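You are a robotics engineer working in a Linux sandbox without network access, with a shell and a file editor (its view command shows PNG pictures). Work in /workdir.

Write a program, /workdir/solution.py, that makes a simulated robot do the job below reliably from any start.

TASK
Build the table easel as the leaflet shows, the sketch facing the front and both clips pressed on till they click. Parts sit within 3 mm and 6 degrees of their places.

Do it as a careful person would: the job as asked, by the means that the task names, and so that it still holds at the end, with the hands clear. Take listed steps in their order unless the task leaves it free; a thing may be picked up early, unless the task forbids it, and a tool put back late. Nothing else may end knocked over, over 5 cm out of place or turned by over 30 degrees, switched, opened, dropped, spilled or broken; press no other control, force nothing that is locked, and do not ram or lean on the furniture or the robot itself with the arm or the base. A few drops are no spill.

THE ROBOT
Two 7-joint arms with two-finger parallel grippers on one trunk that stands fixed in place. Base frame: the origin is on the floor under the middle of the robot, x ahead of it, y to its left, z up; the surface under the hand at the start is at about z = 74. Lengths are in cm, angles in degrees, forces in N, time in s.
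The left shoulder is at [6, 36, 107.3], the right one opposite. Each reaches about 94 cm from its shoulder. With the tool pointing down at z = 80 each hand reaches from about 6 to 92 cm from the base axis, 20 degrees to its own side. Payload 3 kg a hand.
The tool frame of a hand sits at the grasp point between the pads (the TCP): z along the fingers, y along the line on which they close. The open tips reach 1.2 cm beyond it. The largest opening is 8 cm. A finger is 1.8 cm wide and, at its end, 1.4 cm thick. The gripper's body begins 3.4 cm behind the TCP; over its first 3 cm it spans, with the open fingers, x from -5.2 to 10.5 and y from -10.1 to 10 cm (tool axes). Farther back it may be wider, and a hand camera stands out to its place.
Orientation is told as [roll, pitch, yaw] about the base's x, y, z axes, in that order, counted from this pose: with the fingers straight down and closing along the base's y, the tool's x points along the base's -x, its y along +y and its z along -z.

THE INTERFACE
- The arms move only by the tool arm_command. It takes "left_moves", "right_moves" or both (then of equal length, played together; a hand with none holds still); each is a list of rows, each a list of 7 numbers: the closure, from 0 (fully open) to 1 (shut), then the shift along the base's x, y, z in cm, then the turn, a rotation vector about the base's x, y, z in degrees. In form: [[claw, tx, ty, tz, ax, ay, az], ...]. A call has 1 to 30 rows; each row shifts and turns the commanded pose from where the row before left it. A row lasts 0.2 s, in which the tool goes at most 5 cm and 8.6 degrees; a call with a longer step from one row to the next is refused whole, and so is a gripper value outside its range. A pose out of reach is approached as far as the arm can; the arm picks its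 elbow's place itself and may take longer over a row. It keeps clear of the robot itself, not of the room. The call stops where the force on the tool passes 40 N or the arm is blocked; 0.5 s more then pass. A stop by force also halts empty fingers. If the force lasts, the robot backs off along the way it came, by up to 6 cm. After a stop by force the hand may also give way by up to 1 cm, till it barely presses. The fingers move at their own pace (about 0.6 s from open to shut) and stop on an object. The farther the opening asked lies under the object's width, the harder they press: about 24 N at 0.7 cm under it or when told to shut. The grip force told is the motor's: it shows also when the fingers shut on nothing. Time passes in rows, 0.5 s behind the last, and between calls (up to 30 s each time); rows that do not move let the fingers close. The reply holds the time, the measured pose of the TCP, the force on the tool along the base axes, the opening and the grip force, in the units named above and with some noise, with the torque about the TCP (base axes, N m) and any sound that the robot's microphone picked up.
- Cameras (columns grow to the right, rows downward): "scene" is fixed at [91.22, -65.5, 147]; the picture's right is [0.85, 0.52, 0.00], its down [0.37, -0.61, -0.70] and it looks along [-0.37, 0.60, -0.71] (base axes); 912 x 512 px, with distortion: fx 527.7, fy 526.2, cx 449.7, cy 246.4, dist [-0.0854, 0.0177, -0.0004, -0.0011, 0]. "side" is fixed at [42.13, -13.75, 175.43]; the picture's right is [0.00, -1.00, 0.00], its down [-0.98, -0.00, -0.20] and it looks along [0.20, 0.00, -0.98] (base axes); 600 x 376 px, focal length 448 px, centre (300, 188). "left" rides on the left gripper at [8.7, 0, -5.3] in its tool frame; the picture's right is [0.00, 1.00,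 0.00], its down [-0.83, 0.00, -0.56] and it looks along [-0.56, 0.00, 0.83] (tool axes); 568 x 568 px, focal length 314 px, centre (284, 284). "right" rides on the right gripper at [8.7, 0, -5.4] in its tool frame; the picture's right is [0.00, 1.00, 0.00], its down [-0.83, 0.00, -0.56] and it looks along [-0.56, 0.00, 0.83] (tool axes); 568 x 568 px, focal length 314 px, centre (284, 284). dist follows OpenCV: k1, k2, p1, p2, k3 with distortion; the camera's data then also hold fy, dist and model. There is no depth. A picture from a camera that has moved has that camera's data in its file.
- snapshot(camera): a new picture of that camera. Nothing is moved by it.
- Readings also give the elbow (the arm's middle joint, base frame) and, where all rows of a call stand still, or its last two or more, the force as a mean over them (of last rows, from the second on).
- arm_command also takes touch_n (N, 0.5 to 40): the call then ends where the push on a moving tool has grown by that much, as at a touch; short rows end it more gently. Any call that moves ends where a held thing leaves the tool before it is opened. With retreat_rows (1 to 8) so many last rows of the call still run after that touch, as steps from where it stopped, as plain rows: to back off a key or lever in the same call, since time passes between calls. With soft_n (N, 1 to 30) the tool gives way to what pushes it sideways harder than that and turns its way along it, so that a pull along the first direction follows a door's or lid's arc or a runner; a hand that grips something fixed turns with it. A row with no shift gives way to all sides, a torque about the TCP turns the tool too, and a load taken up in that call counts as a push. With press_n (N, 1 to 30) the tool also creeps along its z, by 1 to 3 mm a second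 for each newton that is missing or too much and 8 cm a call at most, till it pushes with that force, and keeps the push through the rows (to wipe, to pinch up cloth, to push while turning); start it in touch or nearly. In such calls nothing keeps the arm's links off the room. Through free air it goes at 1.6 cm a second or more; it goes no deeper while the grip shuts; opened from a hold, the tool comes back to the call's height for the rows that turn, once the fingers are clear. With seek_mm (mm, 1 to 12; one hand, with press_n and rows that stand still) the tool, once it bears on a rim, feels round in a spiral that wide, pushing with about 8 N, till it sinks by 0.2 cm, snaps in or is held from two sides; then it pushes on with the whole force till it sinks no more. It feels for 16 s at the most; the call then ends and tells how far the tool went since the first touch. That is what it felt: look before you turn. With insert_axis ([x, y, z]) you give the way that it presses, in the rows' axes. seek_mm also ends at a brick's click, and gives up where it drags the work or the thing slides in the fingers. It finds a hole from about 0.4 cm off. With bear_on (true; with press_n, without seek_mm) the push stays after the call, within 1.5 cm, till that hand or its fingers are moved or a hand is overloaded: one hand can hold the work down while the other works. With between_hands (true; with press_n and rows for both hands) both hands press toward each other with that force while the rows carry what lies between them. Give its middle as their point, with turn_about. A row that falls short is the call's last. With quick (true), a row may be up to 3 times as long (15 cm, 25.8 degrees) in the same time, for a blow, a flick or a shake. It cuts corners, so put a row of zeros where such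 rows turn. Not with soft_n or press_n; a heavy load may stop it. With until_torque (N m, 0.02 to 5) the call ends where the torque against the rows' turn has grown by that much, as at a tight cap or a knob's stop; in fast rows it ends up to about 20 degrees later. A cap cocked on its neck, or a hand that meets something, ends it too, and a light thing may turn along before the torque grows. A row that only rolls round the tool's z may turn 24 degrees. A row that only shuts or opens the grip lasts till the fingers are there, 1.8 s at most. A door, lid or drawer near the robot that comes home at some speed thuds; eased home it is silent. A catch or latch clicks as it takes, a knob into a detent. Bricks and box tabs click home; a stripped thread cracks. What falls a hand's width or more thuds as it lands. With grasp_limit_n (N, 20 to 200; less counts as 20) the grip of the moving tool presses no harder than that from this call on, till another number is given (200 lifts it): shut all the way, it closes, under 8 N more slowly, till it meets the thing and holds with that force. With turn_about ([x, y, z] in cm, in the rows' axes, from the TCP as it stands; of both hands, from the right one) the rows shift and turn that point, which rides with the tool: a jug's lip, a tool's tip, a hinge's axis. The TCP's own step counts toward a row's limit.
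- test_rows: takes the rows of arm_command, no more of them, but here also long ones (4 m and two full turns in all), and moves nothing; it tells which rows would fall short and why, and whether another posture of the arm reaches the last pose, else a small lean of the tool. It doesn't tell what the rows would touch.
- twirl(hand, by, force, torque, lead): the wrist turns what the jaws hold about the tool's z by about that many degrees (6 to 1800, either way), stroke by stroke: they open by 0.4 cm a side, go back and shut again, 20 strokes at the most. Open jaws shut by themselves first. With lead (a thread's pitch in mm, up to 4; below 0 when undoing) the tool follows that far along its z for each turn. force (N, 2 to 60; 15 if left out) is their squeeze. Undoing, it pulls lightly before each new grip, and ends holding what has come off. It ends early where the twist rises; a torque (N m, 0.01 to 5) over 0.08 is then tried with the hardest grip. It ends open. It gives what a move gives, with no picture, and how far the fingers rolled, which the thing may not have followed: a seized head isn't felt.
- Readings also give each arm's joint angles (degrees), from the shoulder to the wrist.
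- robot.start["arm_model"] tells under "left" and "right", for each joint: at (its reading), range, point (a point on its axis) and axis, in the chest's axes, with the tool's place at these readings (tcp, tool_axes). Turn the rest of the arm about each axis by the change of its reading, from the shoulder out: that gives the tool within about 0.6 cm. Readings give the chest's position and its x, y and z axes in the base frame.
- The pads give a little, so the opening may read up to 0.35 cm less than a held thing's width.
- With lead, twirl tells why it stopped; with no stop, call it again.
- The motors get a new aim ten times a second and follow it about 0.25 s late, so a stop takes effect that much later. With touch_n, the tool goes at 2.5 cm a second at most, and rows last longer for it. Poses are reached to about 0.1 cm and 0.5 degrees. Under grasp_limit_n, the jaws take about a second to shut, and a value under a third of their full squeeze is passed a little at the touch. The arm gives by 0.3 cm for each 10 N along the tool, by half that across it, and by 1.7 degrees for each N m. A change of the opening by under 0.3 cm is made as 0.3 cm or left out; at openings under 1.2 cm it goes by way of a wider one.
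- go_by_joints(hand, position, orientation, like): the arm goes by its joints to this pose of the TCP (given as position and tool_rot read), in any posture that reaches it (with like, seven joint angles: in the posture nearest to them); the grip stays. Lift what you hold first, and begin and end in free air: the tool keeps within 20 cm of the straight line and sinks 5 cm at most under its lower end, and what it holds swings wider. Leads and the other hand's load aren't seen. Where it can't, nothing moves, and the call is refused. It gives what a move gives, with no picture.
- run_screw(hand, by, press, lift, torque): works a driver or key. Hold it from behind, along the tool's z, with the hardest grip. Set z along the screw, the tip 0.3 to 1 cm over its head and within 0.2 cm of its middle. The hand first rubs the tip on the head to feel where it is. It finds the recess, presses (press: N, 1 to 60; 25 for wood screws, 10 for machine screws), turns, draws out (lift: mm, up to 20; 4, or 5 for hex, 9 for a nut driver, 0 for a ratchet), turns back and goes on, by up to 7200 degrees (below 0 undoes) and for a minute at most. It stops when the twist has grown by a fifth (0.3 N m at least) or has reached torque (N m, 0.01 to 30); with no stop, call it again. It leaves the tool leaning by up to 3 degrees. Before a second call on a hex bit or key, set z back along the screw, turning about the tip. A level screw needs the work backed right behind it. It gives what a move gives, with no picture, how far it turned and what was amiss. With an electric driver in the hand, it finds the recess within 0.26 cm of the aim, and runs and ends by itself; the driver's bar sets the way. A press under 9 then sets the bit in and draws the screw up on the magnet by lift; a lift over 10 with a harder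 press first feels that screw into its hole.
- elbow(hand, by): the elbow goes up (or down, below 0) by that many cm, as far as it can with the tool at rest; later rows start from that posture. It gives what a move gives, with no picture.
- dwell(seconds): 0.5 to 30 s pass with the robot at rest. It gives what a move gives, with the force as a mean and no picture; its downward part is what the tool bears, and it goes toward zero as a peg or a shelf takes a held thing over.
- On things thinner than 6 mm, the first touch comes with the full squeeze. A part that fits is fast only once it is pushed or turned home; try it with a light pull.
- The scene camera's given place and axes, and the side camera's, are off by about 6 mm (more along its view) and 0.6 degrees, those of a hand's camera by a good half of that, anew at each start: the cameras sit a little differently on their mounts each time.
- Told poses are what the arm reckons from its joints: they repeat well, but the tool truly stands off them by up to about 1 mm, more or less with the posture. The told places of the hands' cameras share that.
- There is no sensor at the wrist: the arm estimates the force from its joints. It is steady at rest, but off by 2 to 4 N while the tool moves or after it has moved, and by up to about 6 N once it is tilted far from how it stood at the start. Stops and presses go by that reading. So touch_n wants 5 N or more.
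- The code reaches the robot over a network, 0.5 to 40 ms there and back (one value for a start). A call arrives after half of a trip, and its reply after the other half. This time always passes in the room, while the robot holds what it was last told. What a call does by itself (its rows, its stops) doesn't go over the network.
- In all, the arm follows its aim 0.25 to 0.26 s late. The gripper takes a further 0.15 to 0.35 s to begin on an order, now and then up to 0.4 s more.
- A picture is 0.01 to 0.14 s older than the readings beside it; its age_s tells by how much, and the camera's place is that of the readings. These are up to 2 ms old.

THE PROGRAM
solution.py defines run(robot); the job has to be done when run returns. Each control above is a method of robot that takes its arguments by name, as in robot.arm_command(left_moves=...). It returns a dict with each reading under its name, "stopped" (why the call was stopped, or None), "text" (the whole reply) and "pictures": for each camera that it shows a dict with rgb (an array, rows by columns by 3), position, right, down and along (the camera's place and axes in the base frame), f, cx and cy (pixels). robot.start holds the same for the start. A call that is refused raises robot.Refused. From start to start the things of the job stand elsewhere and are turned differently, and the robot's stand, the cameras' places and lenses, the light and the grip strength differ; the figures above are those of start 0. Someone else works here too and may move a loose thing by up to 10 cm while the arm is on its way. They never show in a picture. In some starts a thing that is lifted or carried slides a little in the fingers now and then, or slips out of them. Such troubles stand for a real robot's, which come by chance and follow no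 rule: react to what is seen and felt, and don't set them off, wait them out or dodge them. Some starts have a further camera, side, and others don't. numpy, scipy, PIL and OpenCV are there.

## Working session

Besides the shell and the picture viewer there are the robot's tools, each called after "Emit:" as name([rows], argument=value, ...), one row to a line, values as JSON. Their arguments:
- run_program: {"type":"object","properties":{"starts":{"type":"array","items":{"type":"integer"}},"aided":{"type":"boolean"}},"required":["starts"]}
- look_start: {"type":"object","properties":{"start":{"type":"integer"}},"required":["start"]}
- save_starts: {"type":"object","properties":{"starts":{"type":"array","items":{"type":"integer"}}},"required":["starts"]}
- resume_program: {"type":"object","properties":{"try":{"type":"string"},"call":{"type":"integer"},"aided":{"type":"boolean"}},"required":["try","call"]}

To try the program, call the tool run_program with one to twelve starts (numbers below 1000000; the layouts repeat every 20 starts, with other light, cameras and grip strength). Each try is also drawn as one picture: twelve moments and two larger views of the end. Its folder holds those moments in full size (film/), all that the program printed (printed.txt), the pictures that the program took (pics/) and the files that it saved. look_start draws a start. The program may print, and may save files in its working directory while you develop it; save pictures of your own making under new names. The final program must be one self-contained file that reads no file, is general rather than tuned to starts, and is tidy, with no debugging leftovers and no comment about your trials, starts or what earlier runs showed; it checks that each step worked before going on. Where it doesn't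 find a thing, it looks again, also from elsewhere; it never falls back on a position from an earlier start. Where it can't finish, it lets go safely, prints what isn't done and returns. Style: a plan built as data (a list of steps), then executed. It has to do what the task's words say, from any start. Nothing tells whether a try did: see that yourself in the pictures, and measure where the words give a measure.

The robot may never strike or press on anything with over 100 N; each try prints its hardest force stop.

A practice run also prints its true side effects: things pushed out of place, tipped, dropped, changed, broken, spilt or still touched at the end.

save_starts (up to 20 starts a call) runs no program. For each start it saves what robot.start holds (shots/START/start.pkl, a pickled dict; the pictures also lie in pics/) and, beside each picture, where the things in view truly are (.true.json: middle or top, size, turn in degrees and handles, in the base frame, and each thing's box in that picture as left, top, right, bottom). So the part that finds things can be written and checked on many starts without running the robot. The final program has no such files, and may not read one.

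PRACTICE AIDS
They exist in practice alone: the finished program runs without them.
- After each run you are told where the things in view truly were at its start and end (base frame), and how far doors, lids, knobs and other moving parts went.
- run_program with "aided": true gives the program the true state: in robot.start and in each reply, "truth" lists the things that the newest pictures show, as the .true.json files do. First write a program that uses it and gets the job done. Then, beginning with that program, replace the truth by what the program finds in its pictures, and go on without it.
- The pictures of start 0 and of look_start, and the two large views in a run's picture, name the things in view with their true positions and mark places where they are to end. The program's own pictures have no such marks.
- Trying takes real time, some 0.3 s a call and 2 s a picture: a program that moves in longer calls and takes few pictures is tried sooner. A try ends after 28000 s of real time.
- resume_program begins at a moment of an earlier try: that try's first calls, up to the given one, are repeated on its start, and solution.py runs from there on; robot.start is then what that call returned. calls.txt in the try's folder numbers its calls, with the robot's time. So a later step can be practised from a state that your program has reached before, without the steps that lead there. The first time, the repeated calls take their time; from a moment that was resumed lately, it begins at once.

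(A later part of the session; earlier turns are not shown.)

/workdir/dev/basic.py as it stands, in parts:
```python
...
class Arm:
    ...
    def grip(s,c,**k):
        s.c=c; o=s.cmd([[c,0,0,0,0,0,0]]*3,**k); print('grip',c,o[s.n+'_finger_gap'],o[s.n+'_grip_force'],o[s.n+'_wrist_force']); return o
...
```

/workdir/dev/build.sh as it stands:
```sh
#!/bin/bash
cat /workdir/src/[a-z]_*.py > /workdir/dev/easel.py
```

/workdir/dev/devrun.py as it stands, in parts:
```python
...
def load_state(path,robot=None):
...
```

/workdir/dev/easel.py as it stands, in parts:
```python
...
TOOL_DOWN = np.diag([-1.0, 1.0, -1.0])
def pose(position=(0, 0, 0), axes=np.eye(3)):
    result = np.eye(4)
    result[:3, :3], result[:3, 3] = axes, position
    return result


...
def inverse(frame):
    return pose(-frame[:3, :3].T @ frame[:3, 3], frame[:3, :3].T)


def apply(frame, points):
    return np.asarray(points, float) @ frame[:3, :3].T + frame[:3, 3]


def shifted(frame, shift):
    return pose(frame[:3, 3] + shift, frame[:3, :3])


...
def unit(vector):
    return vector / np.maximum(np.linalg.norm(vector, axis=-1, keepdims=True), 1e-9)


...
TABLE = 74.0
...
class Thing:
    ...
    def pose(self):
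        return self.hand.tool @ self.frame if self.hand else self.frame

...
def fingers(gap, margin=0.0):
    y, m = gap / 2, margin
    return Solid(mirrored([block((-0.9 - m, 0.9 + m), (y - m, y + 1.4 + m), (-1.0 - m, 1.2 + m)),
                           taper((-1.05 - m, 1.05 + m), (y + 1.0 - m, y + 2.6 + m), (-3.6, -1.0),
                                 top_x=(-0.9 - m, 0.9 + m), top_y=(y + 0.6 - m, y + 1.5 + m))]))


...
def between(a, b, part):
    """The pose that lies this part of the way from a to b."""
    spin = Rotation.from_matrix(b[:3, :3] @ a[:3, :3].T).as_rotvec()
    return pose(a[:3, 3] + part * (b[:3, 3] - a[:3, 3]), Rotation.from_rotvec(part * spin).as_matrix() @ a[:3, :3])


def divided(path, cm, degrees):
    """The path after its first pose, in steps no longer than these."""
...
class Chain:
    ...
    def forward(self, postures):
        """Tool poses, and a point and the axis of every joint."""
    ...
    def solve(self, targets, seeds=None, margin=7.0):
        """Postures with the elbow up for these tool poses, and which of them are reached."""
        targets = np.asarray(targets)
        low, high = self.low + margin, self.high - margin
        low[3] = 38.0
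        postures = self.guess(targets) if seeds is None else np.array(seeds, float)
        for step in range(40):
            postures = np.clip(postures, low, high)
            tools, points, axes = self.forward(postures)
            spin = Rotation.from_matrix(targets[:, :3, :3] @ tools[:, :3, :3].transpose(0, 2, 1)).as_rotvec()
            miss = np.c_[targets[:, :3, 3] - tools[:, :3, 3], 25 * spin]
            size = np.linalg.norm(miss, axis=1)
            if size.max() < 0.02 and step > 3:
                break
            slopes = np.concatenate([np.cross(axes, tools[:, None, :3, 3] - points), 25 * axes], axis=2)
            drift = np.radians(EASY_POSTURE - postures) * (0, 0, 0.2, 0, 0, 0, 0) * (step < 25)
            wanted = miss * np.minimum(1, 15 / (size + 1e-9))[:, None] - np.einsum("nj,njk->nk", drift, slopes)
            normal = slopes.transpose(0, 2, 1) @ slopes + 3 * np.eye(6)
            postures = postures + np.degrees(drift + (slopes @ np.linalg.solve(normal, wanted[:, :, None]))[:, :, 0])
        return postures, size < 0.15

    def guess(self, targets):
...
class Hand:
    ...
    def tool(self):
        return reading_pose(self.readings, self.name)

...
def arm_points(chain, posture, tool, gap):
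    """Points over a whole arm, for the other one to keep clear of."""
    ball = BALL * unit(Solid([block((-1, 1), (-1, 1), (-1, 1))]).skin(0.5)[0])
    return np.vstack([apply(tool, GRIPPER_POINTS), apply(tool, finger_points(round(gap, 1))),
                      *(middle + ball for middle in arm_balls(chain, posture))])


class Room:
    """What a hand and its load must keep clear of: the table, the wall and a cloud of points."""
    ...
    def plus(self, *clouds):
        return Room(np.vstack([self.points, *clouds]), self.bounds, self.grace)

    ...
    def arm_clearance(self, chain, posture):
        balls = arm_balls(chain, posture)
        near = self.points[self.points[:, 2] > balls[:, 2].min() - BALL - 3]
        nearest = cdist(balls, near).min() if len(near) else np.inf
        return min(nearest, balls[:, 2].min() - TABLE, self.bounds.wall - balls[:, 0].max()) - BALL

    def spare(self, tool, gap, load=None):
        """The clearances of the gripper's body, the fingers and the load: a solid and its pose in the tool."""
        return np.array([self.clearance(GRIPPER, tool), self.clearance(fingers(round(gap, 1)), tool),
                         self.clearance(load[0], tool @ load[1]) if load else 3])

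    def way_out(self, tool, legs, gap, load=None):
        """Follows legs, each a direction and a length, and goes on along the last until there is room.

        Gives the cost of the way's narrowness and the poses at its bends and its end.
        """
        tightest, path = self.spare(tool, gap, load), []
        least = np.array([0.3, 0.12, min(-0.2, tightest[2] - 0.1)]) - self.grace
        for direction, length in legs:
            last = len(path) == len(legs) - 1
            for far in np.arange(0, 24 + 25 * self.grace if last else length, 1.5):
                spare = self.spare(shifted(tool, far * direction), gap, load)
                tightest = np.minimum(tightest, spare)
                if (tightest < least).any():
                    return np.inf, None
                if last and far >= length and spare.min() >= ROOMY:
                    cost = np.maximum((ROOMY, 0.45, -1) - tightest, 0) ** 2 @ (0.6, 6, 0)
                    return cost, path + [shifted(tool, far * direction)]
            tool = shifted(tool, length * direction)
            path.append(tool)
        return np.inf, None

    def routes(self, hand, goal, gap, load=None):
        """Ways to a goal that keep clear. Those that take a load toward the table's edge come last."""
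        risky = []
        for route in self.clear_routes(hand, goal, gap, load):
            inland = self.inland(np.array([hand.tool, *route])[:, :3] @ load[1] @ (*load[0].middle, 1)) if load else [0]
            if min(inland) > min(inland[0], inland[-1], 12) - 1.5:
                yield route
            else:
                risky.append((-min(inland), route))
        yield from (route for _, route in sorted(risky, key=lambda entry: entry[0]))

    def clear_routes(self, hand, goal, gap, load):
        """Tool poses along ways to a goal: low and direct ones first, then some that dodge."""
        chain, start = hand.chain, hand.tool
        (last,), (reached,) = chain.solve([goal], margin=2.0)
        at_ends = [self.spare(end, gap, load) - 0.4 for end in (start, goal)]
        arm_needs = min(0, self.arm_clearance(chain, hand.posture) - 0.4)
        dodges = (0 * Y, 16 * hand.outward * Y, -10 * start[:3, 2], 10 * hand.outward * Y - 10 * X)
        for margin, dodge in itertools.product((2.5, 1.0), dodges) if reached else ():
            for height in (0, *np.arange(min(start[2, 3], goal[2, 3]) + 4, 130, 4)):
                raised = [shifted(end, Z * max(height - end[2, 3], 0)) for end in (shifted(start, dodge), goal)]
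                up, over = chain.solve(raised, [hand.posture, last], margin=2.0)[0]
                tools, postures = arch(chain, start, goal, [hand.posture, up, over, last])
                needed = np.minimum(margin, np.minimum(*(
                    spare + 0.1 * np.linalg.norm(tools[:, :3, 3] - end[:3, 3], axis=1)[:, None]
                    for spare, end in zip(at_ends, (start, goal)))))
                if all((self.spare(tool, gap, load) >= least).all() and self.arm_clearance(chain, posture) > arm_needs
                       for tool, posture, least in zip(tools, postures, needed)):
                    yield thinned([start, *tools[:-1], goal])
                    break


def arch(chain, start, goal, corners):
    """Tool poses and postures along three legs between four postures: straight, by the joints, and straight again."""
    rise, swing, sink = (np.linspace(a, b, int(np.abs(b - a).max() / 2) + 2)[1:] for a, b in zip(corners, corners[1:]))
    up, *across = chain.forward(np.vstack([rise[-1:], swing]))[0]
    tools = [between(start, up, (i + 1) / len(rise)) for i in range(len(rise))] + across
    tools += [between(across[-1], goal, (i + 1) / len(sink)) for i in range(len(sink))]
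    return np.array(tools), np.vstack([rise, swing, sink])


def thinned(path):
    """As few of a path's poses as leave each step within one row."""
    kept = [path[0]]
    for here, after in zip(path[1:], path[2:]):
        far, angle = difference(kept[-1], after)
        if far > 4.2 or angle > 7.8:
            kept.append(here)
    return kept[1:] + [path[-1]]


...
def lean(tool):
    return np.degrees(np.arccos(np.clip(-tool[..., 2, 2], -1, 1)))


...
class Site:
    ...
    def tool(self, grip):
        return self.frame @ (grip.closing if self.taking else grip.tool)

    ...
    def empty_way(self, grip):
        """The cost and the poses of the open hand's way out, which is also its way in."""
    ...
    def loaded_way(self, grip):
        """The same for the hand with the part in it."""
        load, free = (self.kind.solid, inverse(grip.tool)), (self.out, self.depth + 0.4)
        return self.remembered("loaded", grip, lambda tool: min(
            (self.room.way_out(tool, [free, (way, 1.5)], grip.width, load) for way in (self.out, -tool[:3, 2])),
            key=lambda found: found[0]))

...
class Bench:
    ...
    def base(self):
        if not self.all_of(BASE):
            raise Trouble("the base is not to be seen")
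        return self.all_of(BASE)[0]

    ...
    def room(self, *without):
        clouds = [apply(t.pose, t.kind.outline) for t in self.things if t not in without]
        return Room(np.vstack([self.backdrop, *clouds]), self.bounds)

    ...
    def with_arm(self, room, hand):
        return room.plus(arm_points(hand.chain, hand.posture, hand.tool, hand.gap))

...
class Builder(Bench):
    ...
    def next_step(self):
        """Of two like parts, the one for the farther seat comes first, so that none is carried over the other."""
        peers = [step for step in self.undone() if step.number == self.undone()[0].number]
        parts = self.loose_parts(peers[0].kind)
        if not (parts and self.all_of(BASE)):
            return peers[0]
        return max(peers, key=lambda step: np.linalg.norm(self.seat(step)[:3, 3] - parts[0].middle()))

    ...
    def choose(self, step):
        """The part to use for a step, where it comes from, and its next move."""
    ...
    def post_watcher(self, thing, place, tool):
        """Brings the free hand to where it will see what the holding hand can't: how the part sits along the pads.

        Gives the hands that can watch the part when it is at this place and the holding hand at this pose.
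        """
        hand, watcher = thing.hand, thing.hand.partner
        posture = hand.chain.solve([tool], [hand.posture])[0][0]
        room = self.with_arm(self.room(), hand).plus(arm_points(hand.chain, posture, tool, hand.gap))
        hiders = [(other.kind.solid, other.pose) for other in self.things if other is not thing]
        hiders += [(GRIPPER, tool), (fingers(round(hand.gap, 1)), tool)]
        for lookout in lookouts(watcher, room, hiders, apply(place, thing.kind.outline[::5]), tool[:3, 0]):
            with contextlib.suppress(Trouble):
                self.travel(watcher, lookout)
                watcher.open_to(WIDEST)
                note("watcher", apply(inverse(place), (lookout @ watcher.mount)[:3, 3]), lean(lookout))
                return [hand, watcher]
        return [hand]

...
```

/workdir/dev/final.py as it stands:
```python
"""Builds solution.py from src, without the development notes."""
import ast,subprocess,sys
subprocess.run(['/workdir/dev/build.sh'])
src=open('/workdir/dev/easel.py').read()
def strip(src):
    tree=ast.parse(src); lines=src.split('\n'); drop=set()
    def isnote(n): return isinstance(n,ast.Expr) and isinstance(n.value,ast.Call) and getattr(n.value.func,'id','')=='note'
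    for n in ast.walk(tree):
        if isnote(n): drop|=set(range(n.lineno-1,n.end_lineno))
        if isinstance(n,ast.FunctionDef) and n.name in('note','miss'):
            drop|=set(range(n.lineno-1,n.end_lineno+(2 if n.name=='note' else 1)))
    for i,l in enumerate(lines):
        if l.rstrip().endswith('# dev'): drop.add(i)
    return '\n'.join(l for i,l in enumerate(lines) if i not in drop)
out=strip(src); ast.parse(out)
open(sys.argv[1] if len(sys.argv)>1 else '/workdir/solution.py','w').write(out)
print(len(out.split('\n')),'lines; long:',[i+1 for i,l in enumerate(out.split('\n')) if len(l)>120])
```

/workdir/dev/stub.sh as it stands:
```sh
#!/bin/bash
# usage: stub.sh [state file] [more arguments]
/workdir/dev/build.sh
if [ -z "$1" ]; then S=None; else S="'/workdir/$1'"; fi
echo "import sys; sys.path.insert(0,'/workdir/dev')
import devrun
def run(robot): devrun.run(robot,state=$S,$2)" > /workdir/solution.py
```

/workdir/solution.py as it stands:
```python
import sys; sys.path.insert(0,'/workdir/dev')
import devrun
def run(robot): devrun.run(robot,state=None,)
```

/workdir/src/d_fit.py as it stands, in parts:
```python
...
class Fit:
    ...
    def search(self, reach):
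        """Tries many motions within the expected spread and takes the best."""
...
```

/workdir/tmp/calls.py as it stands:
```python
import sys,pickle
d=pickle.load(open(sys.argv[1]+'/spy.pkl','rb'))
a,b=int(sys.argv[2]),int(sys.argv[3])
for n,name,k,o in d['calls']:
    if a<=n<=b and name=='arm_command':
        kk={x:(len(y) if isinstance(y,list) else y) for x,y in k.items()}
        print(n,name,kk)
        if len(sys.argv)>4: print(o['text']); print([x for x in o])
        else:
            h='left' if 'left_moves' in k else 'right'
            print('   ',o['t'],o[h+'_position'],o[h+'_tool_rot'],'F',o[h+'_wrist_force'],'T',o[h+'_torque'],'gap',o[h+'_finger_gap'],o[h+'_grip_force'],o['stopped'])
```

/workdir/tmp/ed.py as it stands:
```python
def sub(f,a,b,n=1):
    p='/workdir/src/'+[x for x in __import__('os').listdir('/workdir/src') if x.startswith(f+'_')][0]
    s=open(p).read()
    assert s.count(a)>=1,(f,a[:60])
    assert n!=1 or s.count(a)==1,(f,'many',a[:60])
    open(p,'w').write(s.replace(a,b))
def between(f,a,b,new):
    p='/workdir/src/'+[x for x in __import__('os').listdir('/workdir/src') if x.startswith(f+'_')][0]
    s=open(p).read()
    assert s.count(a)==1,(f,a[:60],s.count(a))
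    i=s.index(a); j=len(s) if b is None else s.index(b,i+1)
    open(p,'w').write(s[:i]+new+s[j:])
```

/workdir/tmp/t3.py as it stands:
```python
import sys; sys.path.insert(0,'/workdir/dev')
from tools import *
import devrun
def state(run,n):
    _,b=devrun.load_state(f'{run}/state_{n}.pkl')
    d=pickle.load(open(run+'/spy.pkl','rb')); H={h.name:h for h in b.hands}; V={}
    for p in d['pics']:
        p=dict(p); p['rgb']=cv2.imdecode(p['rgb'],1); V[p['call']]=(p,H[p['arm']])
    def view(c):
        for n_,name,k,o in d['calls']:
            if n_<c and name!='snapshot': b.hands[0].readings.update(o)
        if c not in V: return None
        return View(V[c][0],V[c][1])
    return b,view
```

```bash
cd /workdir && awk '$1>=402 && $1<=420' runs/050_start157/log.txt | grep -v ' measure ' | cut -c1-200; python3 tmp/calls.py runs/050_start157 405 417 | cut -c1-200; echo; awk '$1>=459 && $1<=580' runs/050_start167/log.txt | grep -E 'way|TROUBLE|gripped|relocate' | cut -c1-200; echo;  awk '$1>=397 && $1<=450' runs/050_start168/log.txt | grep -v ' measure ' | cut -c1-200
```

```text
402 485s released 0.94 [-0.01 0.06 0.08 0.22 0.49 0.57]
402 485s ==== cup
402 485s way cup put in right [0 1.1 4.6] 3.6 22.4 [66.58 -8.66 74.87] None
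407 499s relocate cup 0.97 0.99 139 [0 -0.01 -0.03] [-0.04 0.02 0.2]
410 502s relocate cup 0.98 0.98 225 [0.02 0.02 0.01] [0 0 -0.29]
412 505s gripped 3.55 42.5 [0.5 3.5 0.4]
416 509s heard thud
416 509s PRINT Looking again, because stopped in row 7 (right hand): the held thing left the tool; the commanded pose is now the measured one.
416 509s TROUBLE stopped in row 7 (right hand): the held thing left the tool; the commanded pose is now the measured one
417 510s heard thud, thud, thud
406 arm_command {'right_moves': 20}
    498.9 [45.3, -1.29, 84.18] [0.2, -22.8, 6.9] F [-0.1, 2.6, -0.3] T [-0.12, -0.28, -0.02] gap 5.25 0.0 None
408 arm_command {'right_moves': 2}
    499.9 [46.27, -1.18, 81.84] [0.1, -22.7, 6.9] F [-0.9, 4.1, 0.8] T [-0.42, -0.32, -0.08] gap 5.25 0.1 None
409 arm_command {'right_moves': 8, 'touch_n': 8}
    502.0 [47.57, -1.01, 78.71] [0.2, -22.8, 6.8] F [0.7, 3.6, 0.8] T [-0.36, -0.14, -0.14] gap 5.25 0.0 None
411 arm_command {'right_moves': 2}
    503.0 [47.57, -1.0, 78.72] [0.2, -22.8, 6.3] F [0.7, 3.5, 0.4] T [-0.25, -0.18, -0.16] gap 5.25 0.1 None
412 arm_command {'right_moves': 1}
    504.6 [47.57, -0.99, 78.65] [0.1, -22.7, 6.4] F [0.5, 3.5, 0.4] T [-0.36, -0.15, -0.09] gap 3.55 42.5 None
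413 arm_command {'right_moves': 4}
    505.9 [47.53, -1.01, 80.5] [0.1, -22.7, 6.4] F [0.3, 2.7, -0.7] T [-0.22, -0.24, -0.01] gap 3.55 42.8 None
414 arm_command {'right_moves': 1}
    506.6 [47.57, -1.05, 82.03] [0.1, -22.7, 6.4] F [0.2, 2.6, -0.4] T [-0.23, -0.22, -0.14] gap 3.55 42.9 None
416 arm_command {'right_moves': 24}
    508.6 [48.37, -1.41, 105.96] [-0.7, -21.1, 9.5] F [-1.1, 2.2, -1.3] T [-0.15, -0.42, -0.06] gap 0.0 33.1 stopped in row 7 (right hand): the held thing left the tool; the commanded pose is now the 
417 arm_command {'left_moves': 2}
    509.5 [36.05, 55.99, 113.01] [0.0, -0.1, 0.0] F [2.2, -2.7, 0.0] T [0.38, 0.23, 0.03] gap 7.94 0.1 None

459 548s way cup put in left [1.1 0 6] 3.6 37.34 [58.61 7.5 74.92] None
464 569s relocate cup 0.99 0.93 134.5 [0.14 -0.06 0.02] [-0.05 0.05 -0.23]
467 572s relocate cup 0.97 0.93 163 [0.04 0 0.05] [0.06 0.06 -0.1]
469 575s gripped 3.55 31.5 [0.1 3.4 -0.3]
471 577s PRINT Looking again, because there is no clear way for the left hand.
471 577s TROUBLE there is no clear way for the left hand
478 588s way cup put in left [1.1 0 6] 3.6 37.34 [58.61 7.5 74.92] None
480 591s PRINT Looking again, because there is no clear way for the left hand.
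480 591s TROUBLE there is no clear way for the left hand
502 628s way cup set down left [1.09 0 5.93] 3.6 38.32 [33.6 -9.6 74] None
514 660s relocate cup 0.99 0.95 130 [-0.06 -0.03 0.04] [-0.05 0.04 0.01]
514 660s way cup put in left [0 -1.1 6] 3.6 37.27 [58.67 7.53 74.91] None
517 673s relocate cup 0.99 0.99 131.5 [0 -0.01 -0.02] [0.03 0.04 0.32]
520 677s relocate cup 0.98 0.93 162 [0.01 -0.02 0.05] [0.01 -0.01 -1.65]
522 680s gripped 3.55 32.1 [-0.6 3.4 -2.1]
524 682s PRINT Looking again, because there is no clear way for the left hand.
524 682s TROUBLE there is no clear way for the left hand
534 699s way cup put in left [0 -1.1 6] 3.6 37.27 [58.67 7.53 74.91] None
537 708s PRINT Looking again, because there is no clear way for the left hand.
537 708s TROUBLE there is no clear way for the left hand
560 754s way cup set down left [0.03 -1.03 5.92] 3.6 37.23 [35.2 -8.4 74] None
572 788s relocate cup 0.99 0.96 132.5 [-0.02 -0.01 0.02] [0.01 0.02 1.02]
572 788s way cup put in left [0 -1.1 6] 3.6 37.05 [58.66 7.52 74.81] None
576 806s relocate cup 0.75 0.84 189.5 [0.09 -0.05 -0.04] [-0.17 -0.01 0.75]
579 809s relocate cup 0.95 0.71 326 [0.01 -0.03 0.06] [0.01 -0.04 -1.14]

397 492s released 0.97 [-0.02 0 0.08 -0.33 0.42 -0.31]
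397 492s ==== cup
397 492s way cup put in left [0 1.1 6] 3.6 37.43 [70.16 13.05 74.77] None
403 509s relocate cup 0.99 0.99 126 [-0.04 -0.09 0] [0.01 0.01 -0.45]
406 512s relocate cup 0.99 0.99 151 [0.05 0.03 0.06] [0.04 -0.05 1.17]
408 515s gripped 3.53 40.7 [0.6 -0.4 -1.2]
413 523s at [24.5] [[-0.01 0.09]] 0
416 532s watcher [-0.02 -18.01 15.43] 45.52
418 532s at [24.54] [[0.07 0.14]] 0
421 540s PRINT Looking again, because something is in the way.
421 540s TROUBLE something is in the way
426 547s watcher [19.93 -5.15 10.52] 60.13
442 571s   seated left side [-0.03 -0.05 0 -0.05 -0.06 0.08]
442 571s   seated right side [0 0 0 -0.05 0.11 0.01]
442 571s   seated low rail [0.03 -0.05 -0.01 0.04 -0.14 0.31]
442 571s   seated top rail [0.07 0.01 -0.01 -0.03 -0.09 -0.06]
442 571s   seated ledge [-0.06 -0.09 0.01 0.1 -0.23 0.11]
442 571s   seated board [0.13 -0.25 -0.06 -1.18 -0.05 0.15]
442 571s   seated left clip [0.08 0.04 0.04 0.09 -0.18 -0.39]
442 571s   seated right clip [0 0 0 0 0 0]
442 571s ==== cup
442 571s way cup put in left [-0.01 0.99 6.02] 3.6 38.04 [70.25 13.1 74.83] None
447 581s at [24.62] [[-0.21 -0.04]] 0
```

```bash
cd /workdir && cat > tmp/q10.py <<'EOF'
import glob,pickle,re,os,sys,numpy as np
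sys.path.insert(0,'/workdir/dev'); import devrun,easel
nruns=0
for r in sorted(glob.glob('runs/0[2-5]*_start*')):
    if not os.path.exists(r+'/log.txt') or not os.path.exists(r+'/spy.pkl'): continue
    L=open(r+'/log.txt').read().split('\n')
    if not any('found base' in l for l in L[:8]): continue
    nruns+=1
    ev=[i for i,l in enumerate(L) if ' TROUBLE ' in l and ('left the tool' in l or 'slipped' in l)]
    if not ev: continue
    d=pickle.load(open(r+'/spy.pkl','rb')); C={c[0]:c for c in d['calls']}
    end=[l for l in L if 'PRINT' in l][-1].split('PRINT')[1][:30]
    try:
        st=sorted(glob.glob(r+'/state_*.pkl'))[0]; b=devrun.load_state(st)[1]; front=b.bounds.front
    except Exception as e: front=np.nan
    for i in ev:
        n=int(L[i].split()[0]); way=[l for l in L[:i] if ' way ' in l][-1]
        g=[l for l in L[:i] if ' gripped ' in l][-1]
        h='left' if re.search(r'(in|over|down|hoist) left',way) else 'right'
        m=re.search(r'\((\w+) hand',L[i]); h=m.group(1) if m else h
        while n in C and C[n][1]!='arm_command': n-=1
        if n not in C: continue
        o=C[n][3]; p=o[h+'_position']
        row=re.search(r'row (\d+)',L[i])
        print(r[5:].replace('_start','/'),' '.join(way.split()[3:6])[:18].ljust(18),np.round(p).astype(int),'inl',round(p[0]-front) if front==front else '?','dt',round(o['t']-float(g.split()[1][:-1])),'dn',n-int(g.split()[0]),'row',row and row.group(1),'/',len(list(C[n][2].values())[0]),'F',g.split()[4],end)
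print(nruns)
EOF
python3 tmp/q10.py
```

```text
027/5 top rail right     [34 24 87] inl 10 dt 4 dn 3 row 4 / 11 F 44.4  Not done: top rail, ledge, bo
028/12 right side left    [ 61   8 106] inl 26 dt 5 dn 3 row 10 / 17 F 29.2  Not done: right side, low rai
028/6 right side left    [ 59  18 106] inl 24 dt 5 dn 3 row 11 / 19 F 43.7  Not done: right side, low rai
034/25 low rail put       [60  9 79] inl 35 dt 2 dn 1 row 4 / 4 F 40  Not done: ledge, board, left 
037/46 low rail put       [56 23 96] inl 21 dt 6 dn 4 row 18 / 30 F 25.2  Not done: low rail, top rail,
037/52 ledge put in       [ 54 -14  88] inl 19 dt 4 dn 4 row 5 / 12 F 31.1  Not done: cup.
037/52 left clip put      [ 66 -19  81] inl 31 dt 1 dn 1 row 4 / 4 F 31.4  Not done: cup.
037/52 cup set down       [ 73   6 103] inl 38 dt 4 dn 4 row 6 / 25 F 30.5  Not done: cup.
037/53 top rail put       [42  9 93] inl 12 dt 4 dn 4 row 8 / 15 F 44.9  The easel is built.
037/54 low rail put       [46 20 82] inl 16 dt 2 dn 4 row 1 / 15 F 25.8  The easel is built.
037/54 cup put in         [ 72 -34  99] inl 43 dt 7 dn 4 row 13 / 30 F 25.5  The easel is built.
038/58 cup put in         [49 -8 87] inl 14 dt 10 dn 4 row 19 / 23 F 35  The easel is built.
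038/59 ledge put in       [ 30 -24  91] inl 6 dt 4 dn 4 row 4 / 30 F 30  The easel is built.
038/63 left clip set      [ 54 -35 104] inl 9 dt 46 dn 30 row 13 / 30 F 40.5  Not done: right clip, cup.
038/66 cup put in         [70 20 93] inl 35 dt 5 dn 4 row 5 / 30 F 28.6  The easel is built.
038/67 low rail put       [28 25 93] inl 3 dt 4 dn 4 row 4 / 15 F 43  The easel is built.
042/69 left side put      [51  5 93] inl 21 dt 4 dn 4 row 7 / 9 F 42.2  The easel is built.
042/72 top rail put       [57 31 92] inl 23 dt 4 dn 4 row 4 / 13 F 26  The easel is built.
042/73 right clip put     [ 53 -29  99] inl 24 dt 4 dn 4 row 10 / 26 F 25  The easel is built.
042/76 board put in       [ 66 -20 104] inl 36 dt 4 dn 4 row 4 / 16 F 35.7  Not done: board, left clip, r
047/86 top rail put       [40 30 93] inl 5 dt 4 dn 4 row 5 / 12 F 33.1  The easel is built.
047/90 low rail put       [32 20 92] inl 7 dt 4 dn 4 row 5 / 11 F 39.3  Not done: ledge, board, left 
047/90 ledge put in       [22  3 91] inl -3 dt 4 dn 4 row 4 / 30 F 38.6  Not done: ledge, board, left 
047/91 low rail put       [50 23 80] inl 5 dt 2 dn 4 row 1 / 13 F 24.3  The easel is built.
047/91 ledge put in       [77 15 94] inl 32 dt 4 dn 4 row 4 / 30 F 24.1  The easel is built.
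047/93 left side put      [60  9 95] inl 30 dt 4 dn 4 row 4 / 30 F 26.9  The easel is built.
047/93 left side put      [ 50 -17  94] inl 20 dt 8 dn 4 row 29 / 29 F 26.9  The easel is built.
048/96 left side put      [53 20 93] inl 24 dt 4 dn 4 row 6 / 7 F 28.8  The easel is built.
049/100 board put in       [ 73 -37  91] inl 33 dt 2 dn 2 row 1 / 1 F 25  The easel is built.
050/157 cup put in         [ 48  -1 106] inl 9 dt 4 dn 4 row 7 / 24 F 42.5  Not done: cup.
123
```

```bash
cd /workdir && cat > tmp/q11.py <<'EOF'
import sys; sys.path.insert(0,'/workdir/tmp')
from t3 import *
for a in sys.argv[1:]:
    r,n=a.split(':'); b,view=state('runs/'+r,int(n))
    step=b.next_step(); t,src,m=b.choose(step); h=m.hand
    print(a,m.action,h.name,m.grip.tool[:3,3].round(1),'lean',round(float(lean(m.site.tool(m.grip)))))
    B=inverse(b.base.pose)
    c,way=m.site.loaded_way(m.grip); print(' loaded',round(c,2),[apply(B,w[:3,3]).round(1).tolist() for w in way], 'tool x,y,z in base',(B@way[0])[:3,:3].T.round(2).tolist())
    c,e=m.site.empty_way(m.grip); print(' empty',round(c,2),[apply(B,w[:3,3]).round(1).tolist() for w in e])
    load=(t.kind.solid,inverse(m.grip.tool))
    print(' ',[m.site.room.spare(shifted(m.site.tool(m.grip),z*Z),m.grip.width,load).round(1).tolist() for z in range(0,25,3)])
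EOF
python3 tmp/q11.py 050_start157:402 050_start167:459 050_start168:397; python3 tmp/calls.py runs/050_start168 418 422 | cut -c1-220; for r in runs/04[7-9]_start* runs/050_start*; do awk '/====/{s=$4" "$5; f=1} / at \[/{ if(f){gsub(/[\[\]]/,""); print s, int($4/4)*4; f=0} }' $r/log.txt; done | sed 's/left //; s/right //' | sort | uniq -c | sort -k2,2 -k3,3n -k4,4n | awk '{printf "%s %s %s:%s | ", $2,$3,$4,$1}'
```

```text
050_start157:402 put in right [0.  1.1 4.6] lean 22
 loaded 0.3 [[10.3, 3.0, 7.5], [12.6, 3.0, 13.0]] tool x,y,z in base [[0.92, -0.0, -0.38], [-0.0, -1.0, -0.0], [-0.38, 0.0, -0.92]]
 empty 0.05 [[12.6, 3.0, 10.9]]
  [[1.2, 1.5, -0.0], [0.6, 2.0, 1.8], [0.1, 1.6, 1.3], [0.4, 1.6, 0.5], [2.2, 1.6, 0.4], [3.0, 1.5, 0.4], [3.0, 3.0, 0.4], [3.0, 3.0, 1.6], [3.0, 3.0, 3.0]]
050_start167:459 put in left [1.1 0.  6. ] lean 37
 loaded 0.32 [[9.2, 4.1, 8.9], [9.2, 5.9, 11.3]] tool x,y,z in base [[0.0, 0.79, -0.61], [1.0, -0.0, 0.0], [-0.0, -0.61, -0.79]]
 empty 0.83 [[9.2, 7.8, 11.6]]
  [[0.8, 0.5, 0.0], [0.8, 1.3, 1.8], [0.5, 0.5, 1.1], [1.7, 0.5, 0.4], [2.8, 0.8, 0.3], [3.0, 1.4, 0.3], [3.0, 3.0, 0.3], [3.0, 3.0, 1.6], [3.0, 3.0, 3.0]]
050_start168:397 put in left [0.  1.1 6. ] lean 37
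 loaded 0.05 [[10.3, 3.0, 8.9], [10.3, 3.0, 28.4]] tool x,y,z in base [[0.79, -0.0, -0.61], [-0.0, -1.0, 0.0], [-0.61, 0.0, -0.79]]
 empty 0.05 [[14.0, 3.0, 11.6]]
  [[1.2, 2.0, -0.0], [1.3, 1.4, 1.8], [1.3, 1.3, 1.2], [2.8, 1.3, 0.4], [3.0, 1.3, 0.3], [3.0, 2.0, 0.3], [3.0, 3.0, 0.3], [3.0, 3.0, 1.6], [3.0, 3.0, 3.0]]
419 arm_command {'left_moves': 2}
    533.7 [70.93, 13.76, 102.37] [-0.4, -38.3, -134.8] F [-0.7, -0.2, 0.0] T [0.08, -0.02, 0.06] gap 3.53 40.9 None
420 arm_command {'left_moves': 30, 'touch_n': 10}
    537.4 [71.09, 13.84, 95.91] [-0.3, -38.4, -134.5] F [1.2, 2.3, -1.0] T [-0.35, 0.05, 0.14] gap 3.53 40.2 stopped in row 16 (left hand): the force on the tool changed by as much as was asked (hand on the other arm); t
421 arm_command {'left_moves': 13, 'touch_n': 20}
    540.5 [70.82, 13.56, 102.45] [-0.9, -38.1, -134.9] F [0.8, -0.6, -1.7] T [0.01, 0.2, -0.12] gap 3.53 40.8 None
422 arm_command {'left_moves': 2}
    541.5 [70.85, 13.59, 102.43] [-0.9, -38.1, -134.9] F [0.7, -0.4, -1.6] T [-0.04, 0.16, -0.11] gap 3.53 40.4 None
board 8 :38 | clip 0 :1 | clip 4 :75 | cup 4 :2 | cup 8 :31 | cup 12 :1 | cup 24 :4 | ledge 8 :39 | low rail 16:40 | side 0 :2 | side 4 :79 | top rail 4:3 | top rail 8:39 | 
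```

```bash
cd /workdir && cp -r src tmp/src_v13 && cp dev/easel.py tmp/easel_old.py && cat > tmp/edit17.py <<'EOF'
import sys; sys.path.insert(0,'/workdir/tmp')
from ed import *
between('g','    def routes(self, hand, goal, gap, load=None):','def thinned(path):','''    def routes(self, hand, goal, gap, load=None):
        """Tool poses along ways to a goal that keep clear: the best first, and one for each detour."""
        chain, start = hand.chain, hand.tool
        detours, ways = arches(hand, goal)
        if not len(ways):
            return

        def leeway(tool, posture):
            return np.r_[self.spare(tool, gap, load), self.arm_clearance(chain, posture)]
        at_ends = leeway(start, ways[0, 0]) - 0.4, np.maximum(leeway(goal, ways[0, -1]) - 0.4, 0)
        order = np.argsort(self.hazard(chain, ways, load) + 12 * (detours > 0))
        for margin in (2.5, 1.0):
            offered = set()
            for i in (i for i in order if detours[i] not in offered):
                tools, postures = traced(chain, start, goal, ways[i])
                needed = np.minimum(margin, np.minimum(*(
                    spare + 0.1 * np.linalg.norm(tools[:, :3, 3] - end[:3, 3], axis=1)[:, None]
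                    for spare, end in zip(at_ends, (start, goal)))))
                coarse_first = np.argsort(np.arange(len(tools)) % 8, kind="stable")
                if all((leeway(tools[j], postures[j]) >= needed[j]).all() for j in coarse_first):
                    offered.add(detours[i])
                    yield thinned([start, *tools[:-1], goal])

    def hazard(self, chain, ways, load):
        """The length of each way. A stretch counts more if it skims the table, or carries high or near an edge."""
        postures = np.linspace(ways[:, :-1], ways[:, 1:], 6, axis=2).reshape(len(ways), -1, 7)
        tools = chain.forward(postures.reshape(-1, 7))[0].reshape(len(ways), -1, 4, 4)
        steps = np.linalg.norm(np.diff(tools[..., 3], axis=1), axis=-1) + np.abs(np.diff(postures, axis=1)).max(-1) / 10
        solid, frame = load or (fingers(0.0), np.eye(4))
        corners = tools[:, 1:, :3] @ np.c_[apply(frame, solid.box), np.ones(8)].T
        height, inland = corners[:, :, 2].min(-1) - TABLE, self.inland(corners.mean(-1))
        excess = [(7 - height) / 4] + [(height - 8) / 6, (0.8 * height + 4 - inland) / 4, 4 * (3 - inland)] * bool(load)
        return (steps * (1 + np.maximum(excess, 0).sum(0))).sum(1)


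def arches(hand, goal):
    """Ways to a goal at several heights and by several detours: for each the detour's number and five postures.

    A way leaves its start and comes to its goal upright or aslant, and in between it may bulge to one side.
    """
    chain, start, none = hand.chain, hand.tool, np.zeros(3)
    (last,), (reached,) = chain.solve([goal], margin=2.0)
    if not reached:
        return [], []
    aside = unit(np.cross(Z, (goal - start)[:3, 3]))
    outs = (none, 16 * hand.outward * Y, -10 * start[:3, 2], 10 * hand.outward * Y - 10 * X)
    detours = [(out, none) for out in outs] + [(none, far * aside) for far in (10, -10, 20, -20)]
    detours = [(*detour, slant) for slant in (none, -8 * goal[:3, 2]) for detour in detours]
    heights = np.arange(min(start[2, 3], goal[2, 3]), 128, 4)
    numbers, ups, bulges, overs = zip(*(
        (number, raised(shifted(start, out), height), bulge, raised(shifted(goal, slant), height))
        for number, (out, bulge, slant) in enumerate(detours) for height in heights))
    firsts, lasts = np.tile(hand.posture, (len(numbers), 1)), np.tile(last, (len(numbers), 1))
    ups, overs = chain.solve(ups, firsts, margin=2.0)[0], chain.solve(overs, lasts, margin=2.0)[0]
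    middles = (ups + overs) / 2
    middles = chain.solve(list(map(shifted, chain.forward(middles)[0], bulges)), middles, margin=2.0)[0]
    return np.array(numbers), np.stack([firsts, ups, middles, overs, lasts], axis=1)


def raised(tool, height):
    return shifted(tool, Z * max(height - tool[2, 3], 0))


def traced(chain, start, goal, way):
    """Tool poses and postures all along a way. Its first and last legs are straight, the others go by the joints."""
    rise, *swings, sink = (np.linspace(a, b, int(np.abs(b - a).max() / 2) + 2)[1:] for a, b in zip(way, way[1:]))
    up, *across = chain.forward(np.vstack([rise[-1:], *swings]))[0]
    tools = [between(start, up, (i + 1) / len(rise)) for i in range(len(rise))] + across
    tools += [between(across[-1], goal, (i + 1) / len(sink)) for i in range(len(sink))]
    return np.array(tools), np.vstack([rise, *swings, sink])


''')
sub('g','''@ (0.6, 6, 0)
                    return cost, path''','''@ (0.6, 6, 0) + far / 50
                    return cost, path''')
sub('f','''        return postures, size < 0.15
''','''        return np.clip(postures, low, high), size < 0.15
''')
sub('j','''        posture = hand.chain.solve([tool], [hand.posture])[0][0]
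        room = self.with_arm(self.room(), hand).plus(arm_points(hand.chain, posture, tool, hand.gap))
''','''        way = divided([hand.tool, tool], 4, 20)
        postures = hand.chain.solve(way, [hand.posture] * len(way), margin=2.0)[0]
        swept = [arm_points(hand.chain, posture, on_way, hand.gap) for posture, on_way in zip(postures, way)]
        room = self.with_arm(self.room(), hand).plus(*swept)
''')
EOF
python3 tmp/edit17.py && dev/build.sh && python3 dev/final.py tmp/final_try.py && cat > tmp/q12.py <<'EOF'
# compares carrying routes: old (as logged) and new
import sys,glob,time; sys.path.insert(0,'/workdir/tmp')
from t3 import *
import importlib.util
spec=importlib.util.spec_from_file_location('old','/workdir/tmp/easel_old.py'); old=importlib.util.module_from_spec(spec); spec.loader.exec_module(old)
def stats(room,h,route,load):
    if route is None: return 'none'
    T=np.array([h.tool,*route]); C=np.array([apply(t@load[1],load[0].box) for t in T])
    H=C[:,:,2].min(1)-TABLE; I=room.inland(C.mean(1))
    return f'n{len(route):2d} h{H.mean():4.1f}/{H.max():4.1f} in{I.min():3.0f}'
for r in sys.argv[1:]:
    for f in sorted(glob.glob(f'runs/{r}/state_*.pkl'),key=lambda f:int(f.split('_')[-1][:-4])):
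        b=devrun.load_state(f)[1]
        if any(t.hand for t in b.things): continue
        try: step=b.next_step(); t,src,m=b.choose(step)
        except Trouble: continue
        if m.action!='put in': continue
        h=m.hand; R=h.readings
        def place(hand,T):
            R[hand.name+'_position']=T[:3,3]; R[hand.name+'_tool_rot']=Rotation.from_matrix(T[:3,:3]@TOOL_DOWN.T).as_euler('xyz',degrees=True)
            R[hand.name+'_joint angles']=hand.chain.solve([T],margin=2.)[0][0]
        place(h.partner,pose((36,56*h.partner.outward,113),TOOL_DOWN)); place(h,src.loaded_way(m.grip)[1][-1])
        load=(t.kind.solid,inverse(m.grip.tool)); room=b.with_arm(b.room(t),h.partner)
        above=[shifted(m.site.loaded_way(m.grip)[1][-1],z*Z) for z in (3,1.5,0)]; goal=above[h.chain.solve(above,margin=3.)[1].argmax()]
        t0=time.time(); a=next(old.Room(room.points,room.bounds).routes(h,goal,m.grip.width,load),None); t1=time.time()
        c=next(room.routes(h,goal,m.grip.width,load),None); t2=time.time()
        print(r[-3:],step.name.ljust(10),stats(room,h,a,load),f'{t1-t0:.1f}s |',stats(room,h,c,load),f'{t2-t1:.1f}s',flush=True)
EOF
(python3 tmp/q12.py 050_start157 050_start167 050_start168 > tmp/o1.txt 2>&1 &); python3 tmp/q12.py 050_start153 050_start158 050_start169 > tmp/o2.txt 2>&1; sleep 20; cat tmp/o1.txt tmp/o2.txt
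```

```text
2517 lines; long: []
157 right side n10 h 5.9/ 7.4 in 15 0.0s | n10 h 7.6/ 8.0 in 15 0.1s
157 left side  n 6 h 5.8/ 7.4 in  7 0.0s | n 6 h 5.7/ 7.4 in  7 0.1s
157 low rail   n12 h15.7/21.3 in  6 0.1s | n11 h15.0/21.3 in  6 0.2s
157 top rail   n11 h16.3/21.2 in 12 0.0s | n10 h13.6/21.2 in 12 0.1s
157 ledge      n36 h15.2/19.0 in -0 1.1s | n34 h13.0/20.9 in  2 0.2s
157 board      n16 h16.6/20.5 in 23 0.1s | n11 h10.0/14.5 in 19 0.2s
157 left clip  n15 h20.2/25.2 in 19 0.1s | n17 h16.6/24.8 in 19 0.3s
157 right clip n12 h18.2/24.8 in 20 0.1s | n16 h15.3/24.8 in 20 0.2s
157 cup        n23 h21.5/27.4 in  9 0.2s | n15 h 8.7/11.5 in  9 0.3s
167 right side n10 h 5.9/ 7.5 in 15 0.0s | n11 h 7.9/ 8.4 in 15 0.1s
167 left side  n12 h 7.8/ 8.2 in  7 0.1s | n12 h 7.8/ 8.2 in  7 0.1s
167 low rail   n22 h15.9/21.4 in 11 0.1s | n21 h15.7/21.4 in 11 0.1s
167 top rail   n18 h17.0/21.3 in 11 0.1s | n18 h16.3/21.3 in 11 0.2s
167 ledge      n17 h15.7/19.3 in  5 0.2s | n15 h14.4/20.9 in  5 0.3s
167 board      n10 h10.3/14.5 in 22 0.0s | n10 h10.3/14.5 in 22 0.1s
167 left clip  n11 h18.5/24.9 in 18 0.1s | n11 h18.5/24.9 in 18 0.1s
167 right clip n13 h18.9/24.7 in 28 0.1s | n12 h17.2/24.7 in 23 0.2s
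167 cup        none 2.4s | n28 h16.8/19.8 in  5 1.9s
167 cup        none 3.3s | n37 h19.6/23.3 in  9 2.0s
167 cup        n34 h19.7/23.3 in 11 1.6s | n30 h19.6/23.5 in 11 0.5s
168 left side  n21 h 5.8/ 7.4 in 15 0.1s | n21 h 7.8/ 8.1 in 15 0.1s
168 right side n20 h 5.7/ 7.4 in  7 0.1s | n21 h 7.8/ 8.0 in  7 0.2s
153 left side  n30 h 6.8/ 7.8 in 15 0.1s | n30 h 6.8/ 7.8 in 15 0.1s
153 right side n24 h 5.8/ 7.6 in  7 0.1s | n24 h 8.0/ 8.2 in  7 0.1s
153 low rail   n12 h17.8/21.4 in 11 0.1s | n10 h13.8/21.4 in 11 0.1s
153 top rail   n14 h15.9/21.3 in  6 0.0s | n12 h14.9/21.3 in  6 0.1s
153 ledge      n33 h16.0/19.3 in  7 0.1s | n33 h16.0/19.3 in  7 0.3s
153 board      n22 h 8.7/14.6 in 22 0.0s | n22 h 8.7/14.6 in 22 0.1s
153 right clip n24 h21.5/25.0 in 20 0.1s | n24 h21.5/25.0 in 20 0.2s
153 left clip  n11 h19.0/24.9 in 18 0.1s | n12 h17.3/24.9 in 18 0.1s
153 cup        n22 h20.2/27.2 in 11 0.3s | n22 h20.2/27.2 in 11 0.5s
158 right side n13 h 7.7/ 8.0 in 16 0.0s | n13 h 7.7/ 8.0 in 16 0.1s
158 left side  n12 h 5.8/ 7.5 in  8 0.0s | n13 h 7.8/ 8.2 in  8 0.1s
158 low rail   n17 h16.7/21.3 in 13 0.1s | n15 h16.5/21.3 in 13 0.3s
158 top rail   n13 h14.6/21.2 in  8 0.1s | n13 h14.6/21.2 in  8 0.2s
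158 ledge      n17 h15.7/19.1 in  6 0.1s | n13 h 9.7/13.8 in  6 0.1s
158 board      n17 h16.4/20.2 in 27 0.1s | n16 h14.7/21.4 in 27 0.2s
158 left clip  n16 h17.7/24.7 in 28 0.1s | n16 h17.7/24.7 in 28 0.1s
158 right clip n14 h14.8/24.7 in 22 0.0s | n14 h15.8/24.7 in 22 0.1s
158 cup        n30 h19.2/23.1 in  6 0.4s | n24 h 9.6/18.0 in  6 0.4s
169 right side n 8 h 5.9/ 7.4 in 17 0.0s | n 8 h 7.6/ 8.2 in 17 0.1s
169 left side  n 8 h 5.8/ 7.4 in  9 0.0s | n 9 h 7.6/ 8.1 in  9 0.1s
169 low rail   n21 h15.8/21.3 in 12 0.2s | n18 h11.9/21.3 in 12 0.2s
169 top rail   n20 h14.0/21.2 in 21 0.1s | n20 h15.6/21.2 in 21 0.2s
169 ledge      n 9 h12.5/15.4 in  4 0.0s | n 9 h12.5/15.4 in  4 0.1s
169 board      n18 h16.5/20.2 in 21 0.1s | n15 h10.4/14.5 in 21 0.1s
169 left clip  n19 h21.8/25.9 in 19 0.1s | n16 h18.7/24.8 in 18 0.2s
169 right clip n17 h20.9/24.7 in 26 0.1s | n15 h17.7/24.7 in 26 0.3s
169 cup        n17 h19.1/25.6 in  5 0.1s | n14 h 9.4/11.5 in  5 0.2s
```

```bash
cd /workdir && python3 - <<'EOF'
import sys; sys.path.insert(0,'/workdir/tmp')
from ed import *
sub('g','10 * hand.outward * Y - 10 * X)','10 * hand.outward * Y - 10 * X, 8 * X)')
EOF
cp -r src tmp/src_v14; dev/stub.sh && python3 dev/final.py tmp/final_try.py && cat > tmp/mem.sh <<'EOF'
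#!/bin/bash
for i in $(seq 1 240); do echo $(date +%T) $(free -m | awk '/Mem/{print $3}') $(ps -eo rss,comm | awk '/python/{printf "%d ", $1/1024}'); sleep 10; done > /workdir/tmp/mem.txt
EOF
chmod +x tmp/mem.sh; (setsid nohup tmp/mem.sh >/dev/null 2>&1 &); df -h /workdir | tail -1
```

```text
2517 lines; long: []
/dev/vda        252G   23G   59G  28% /
```

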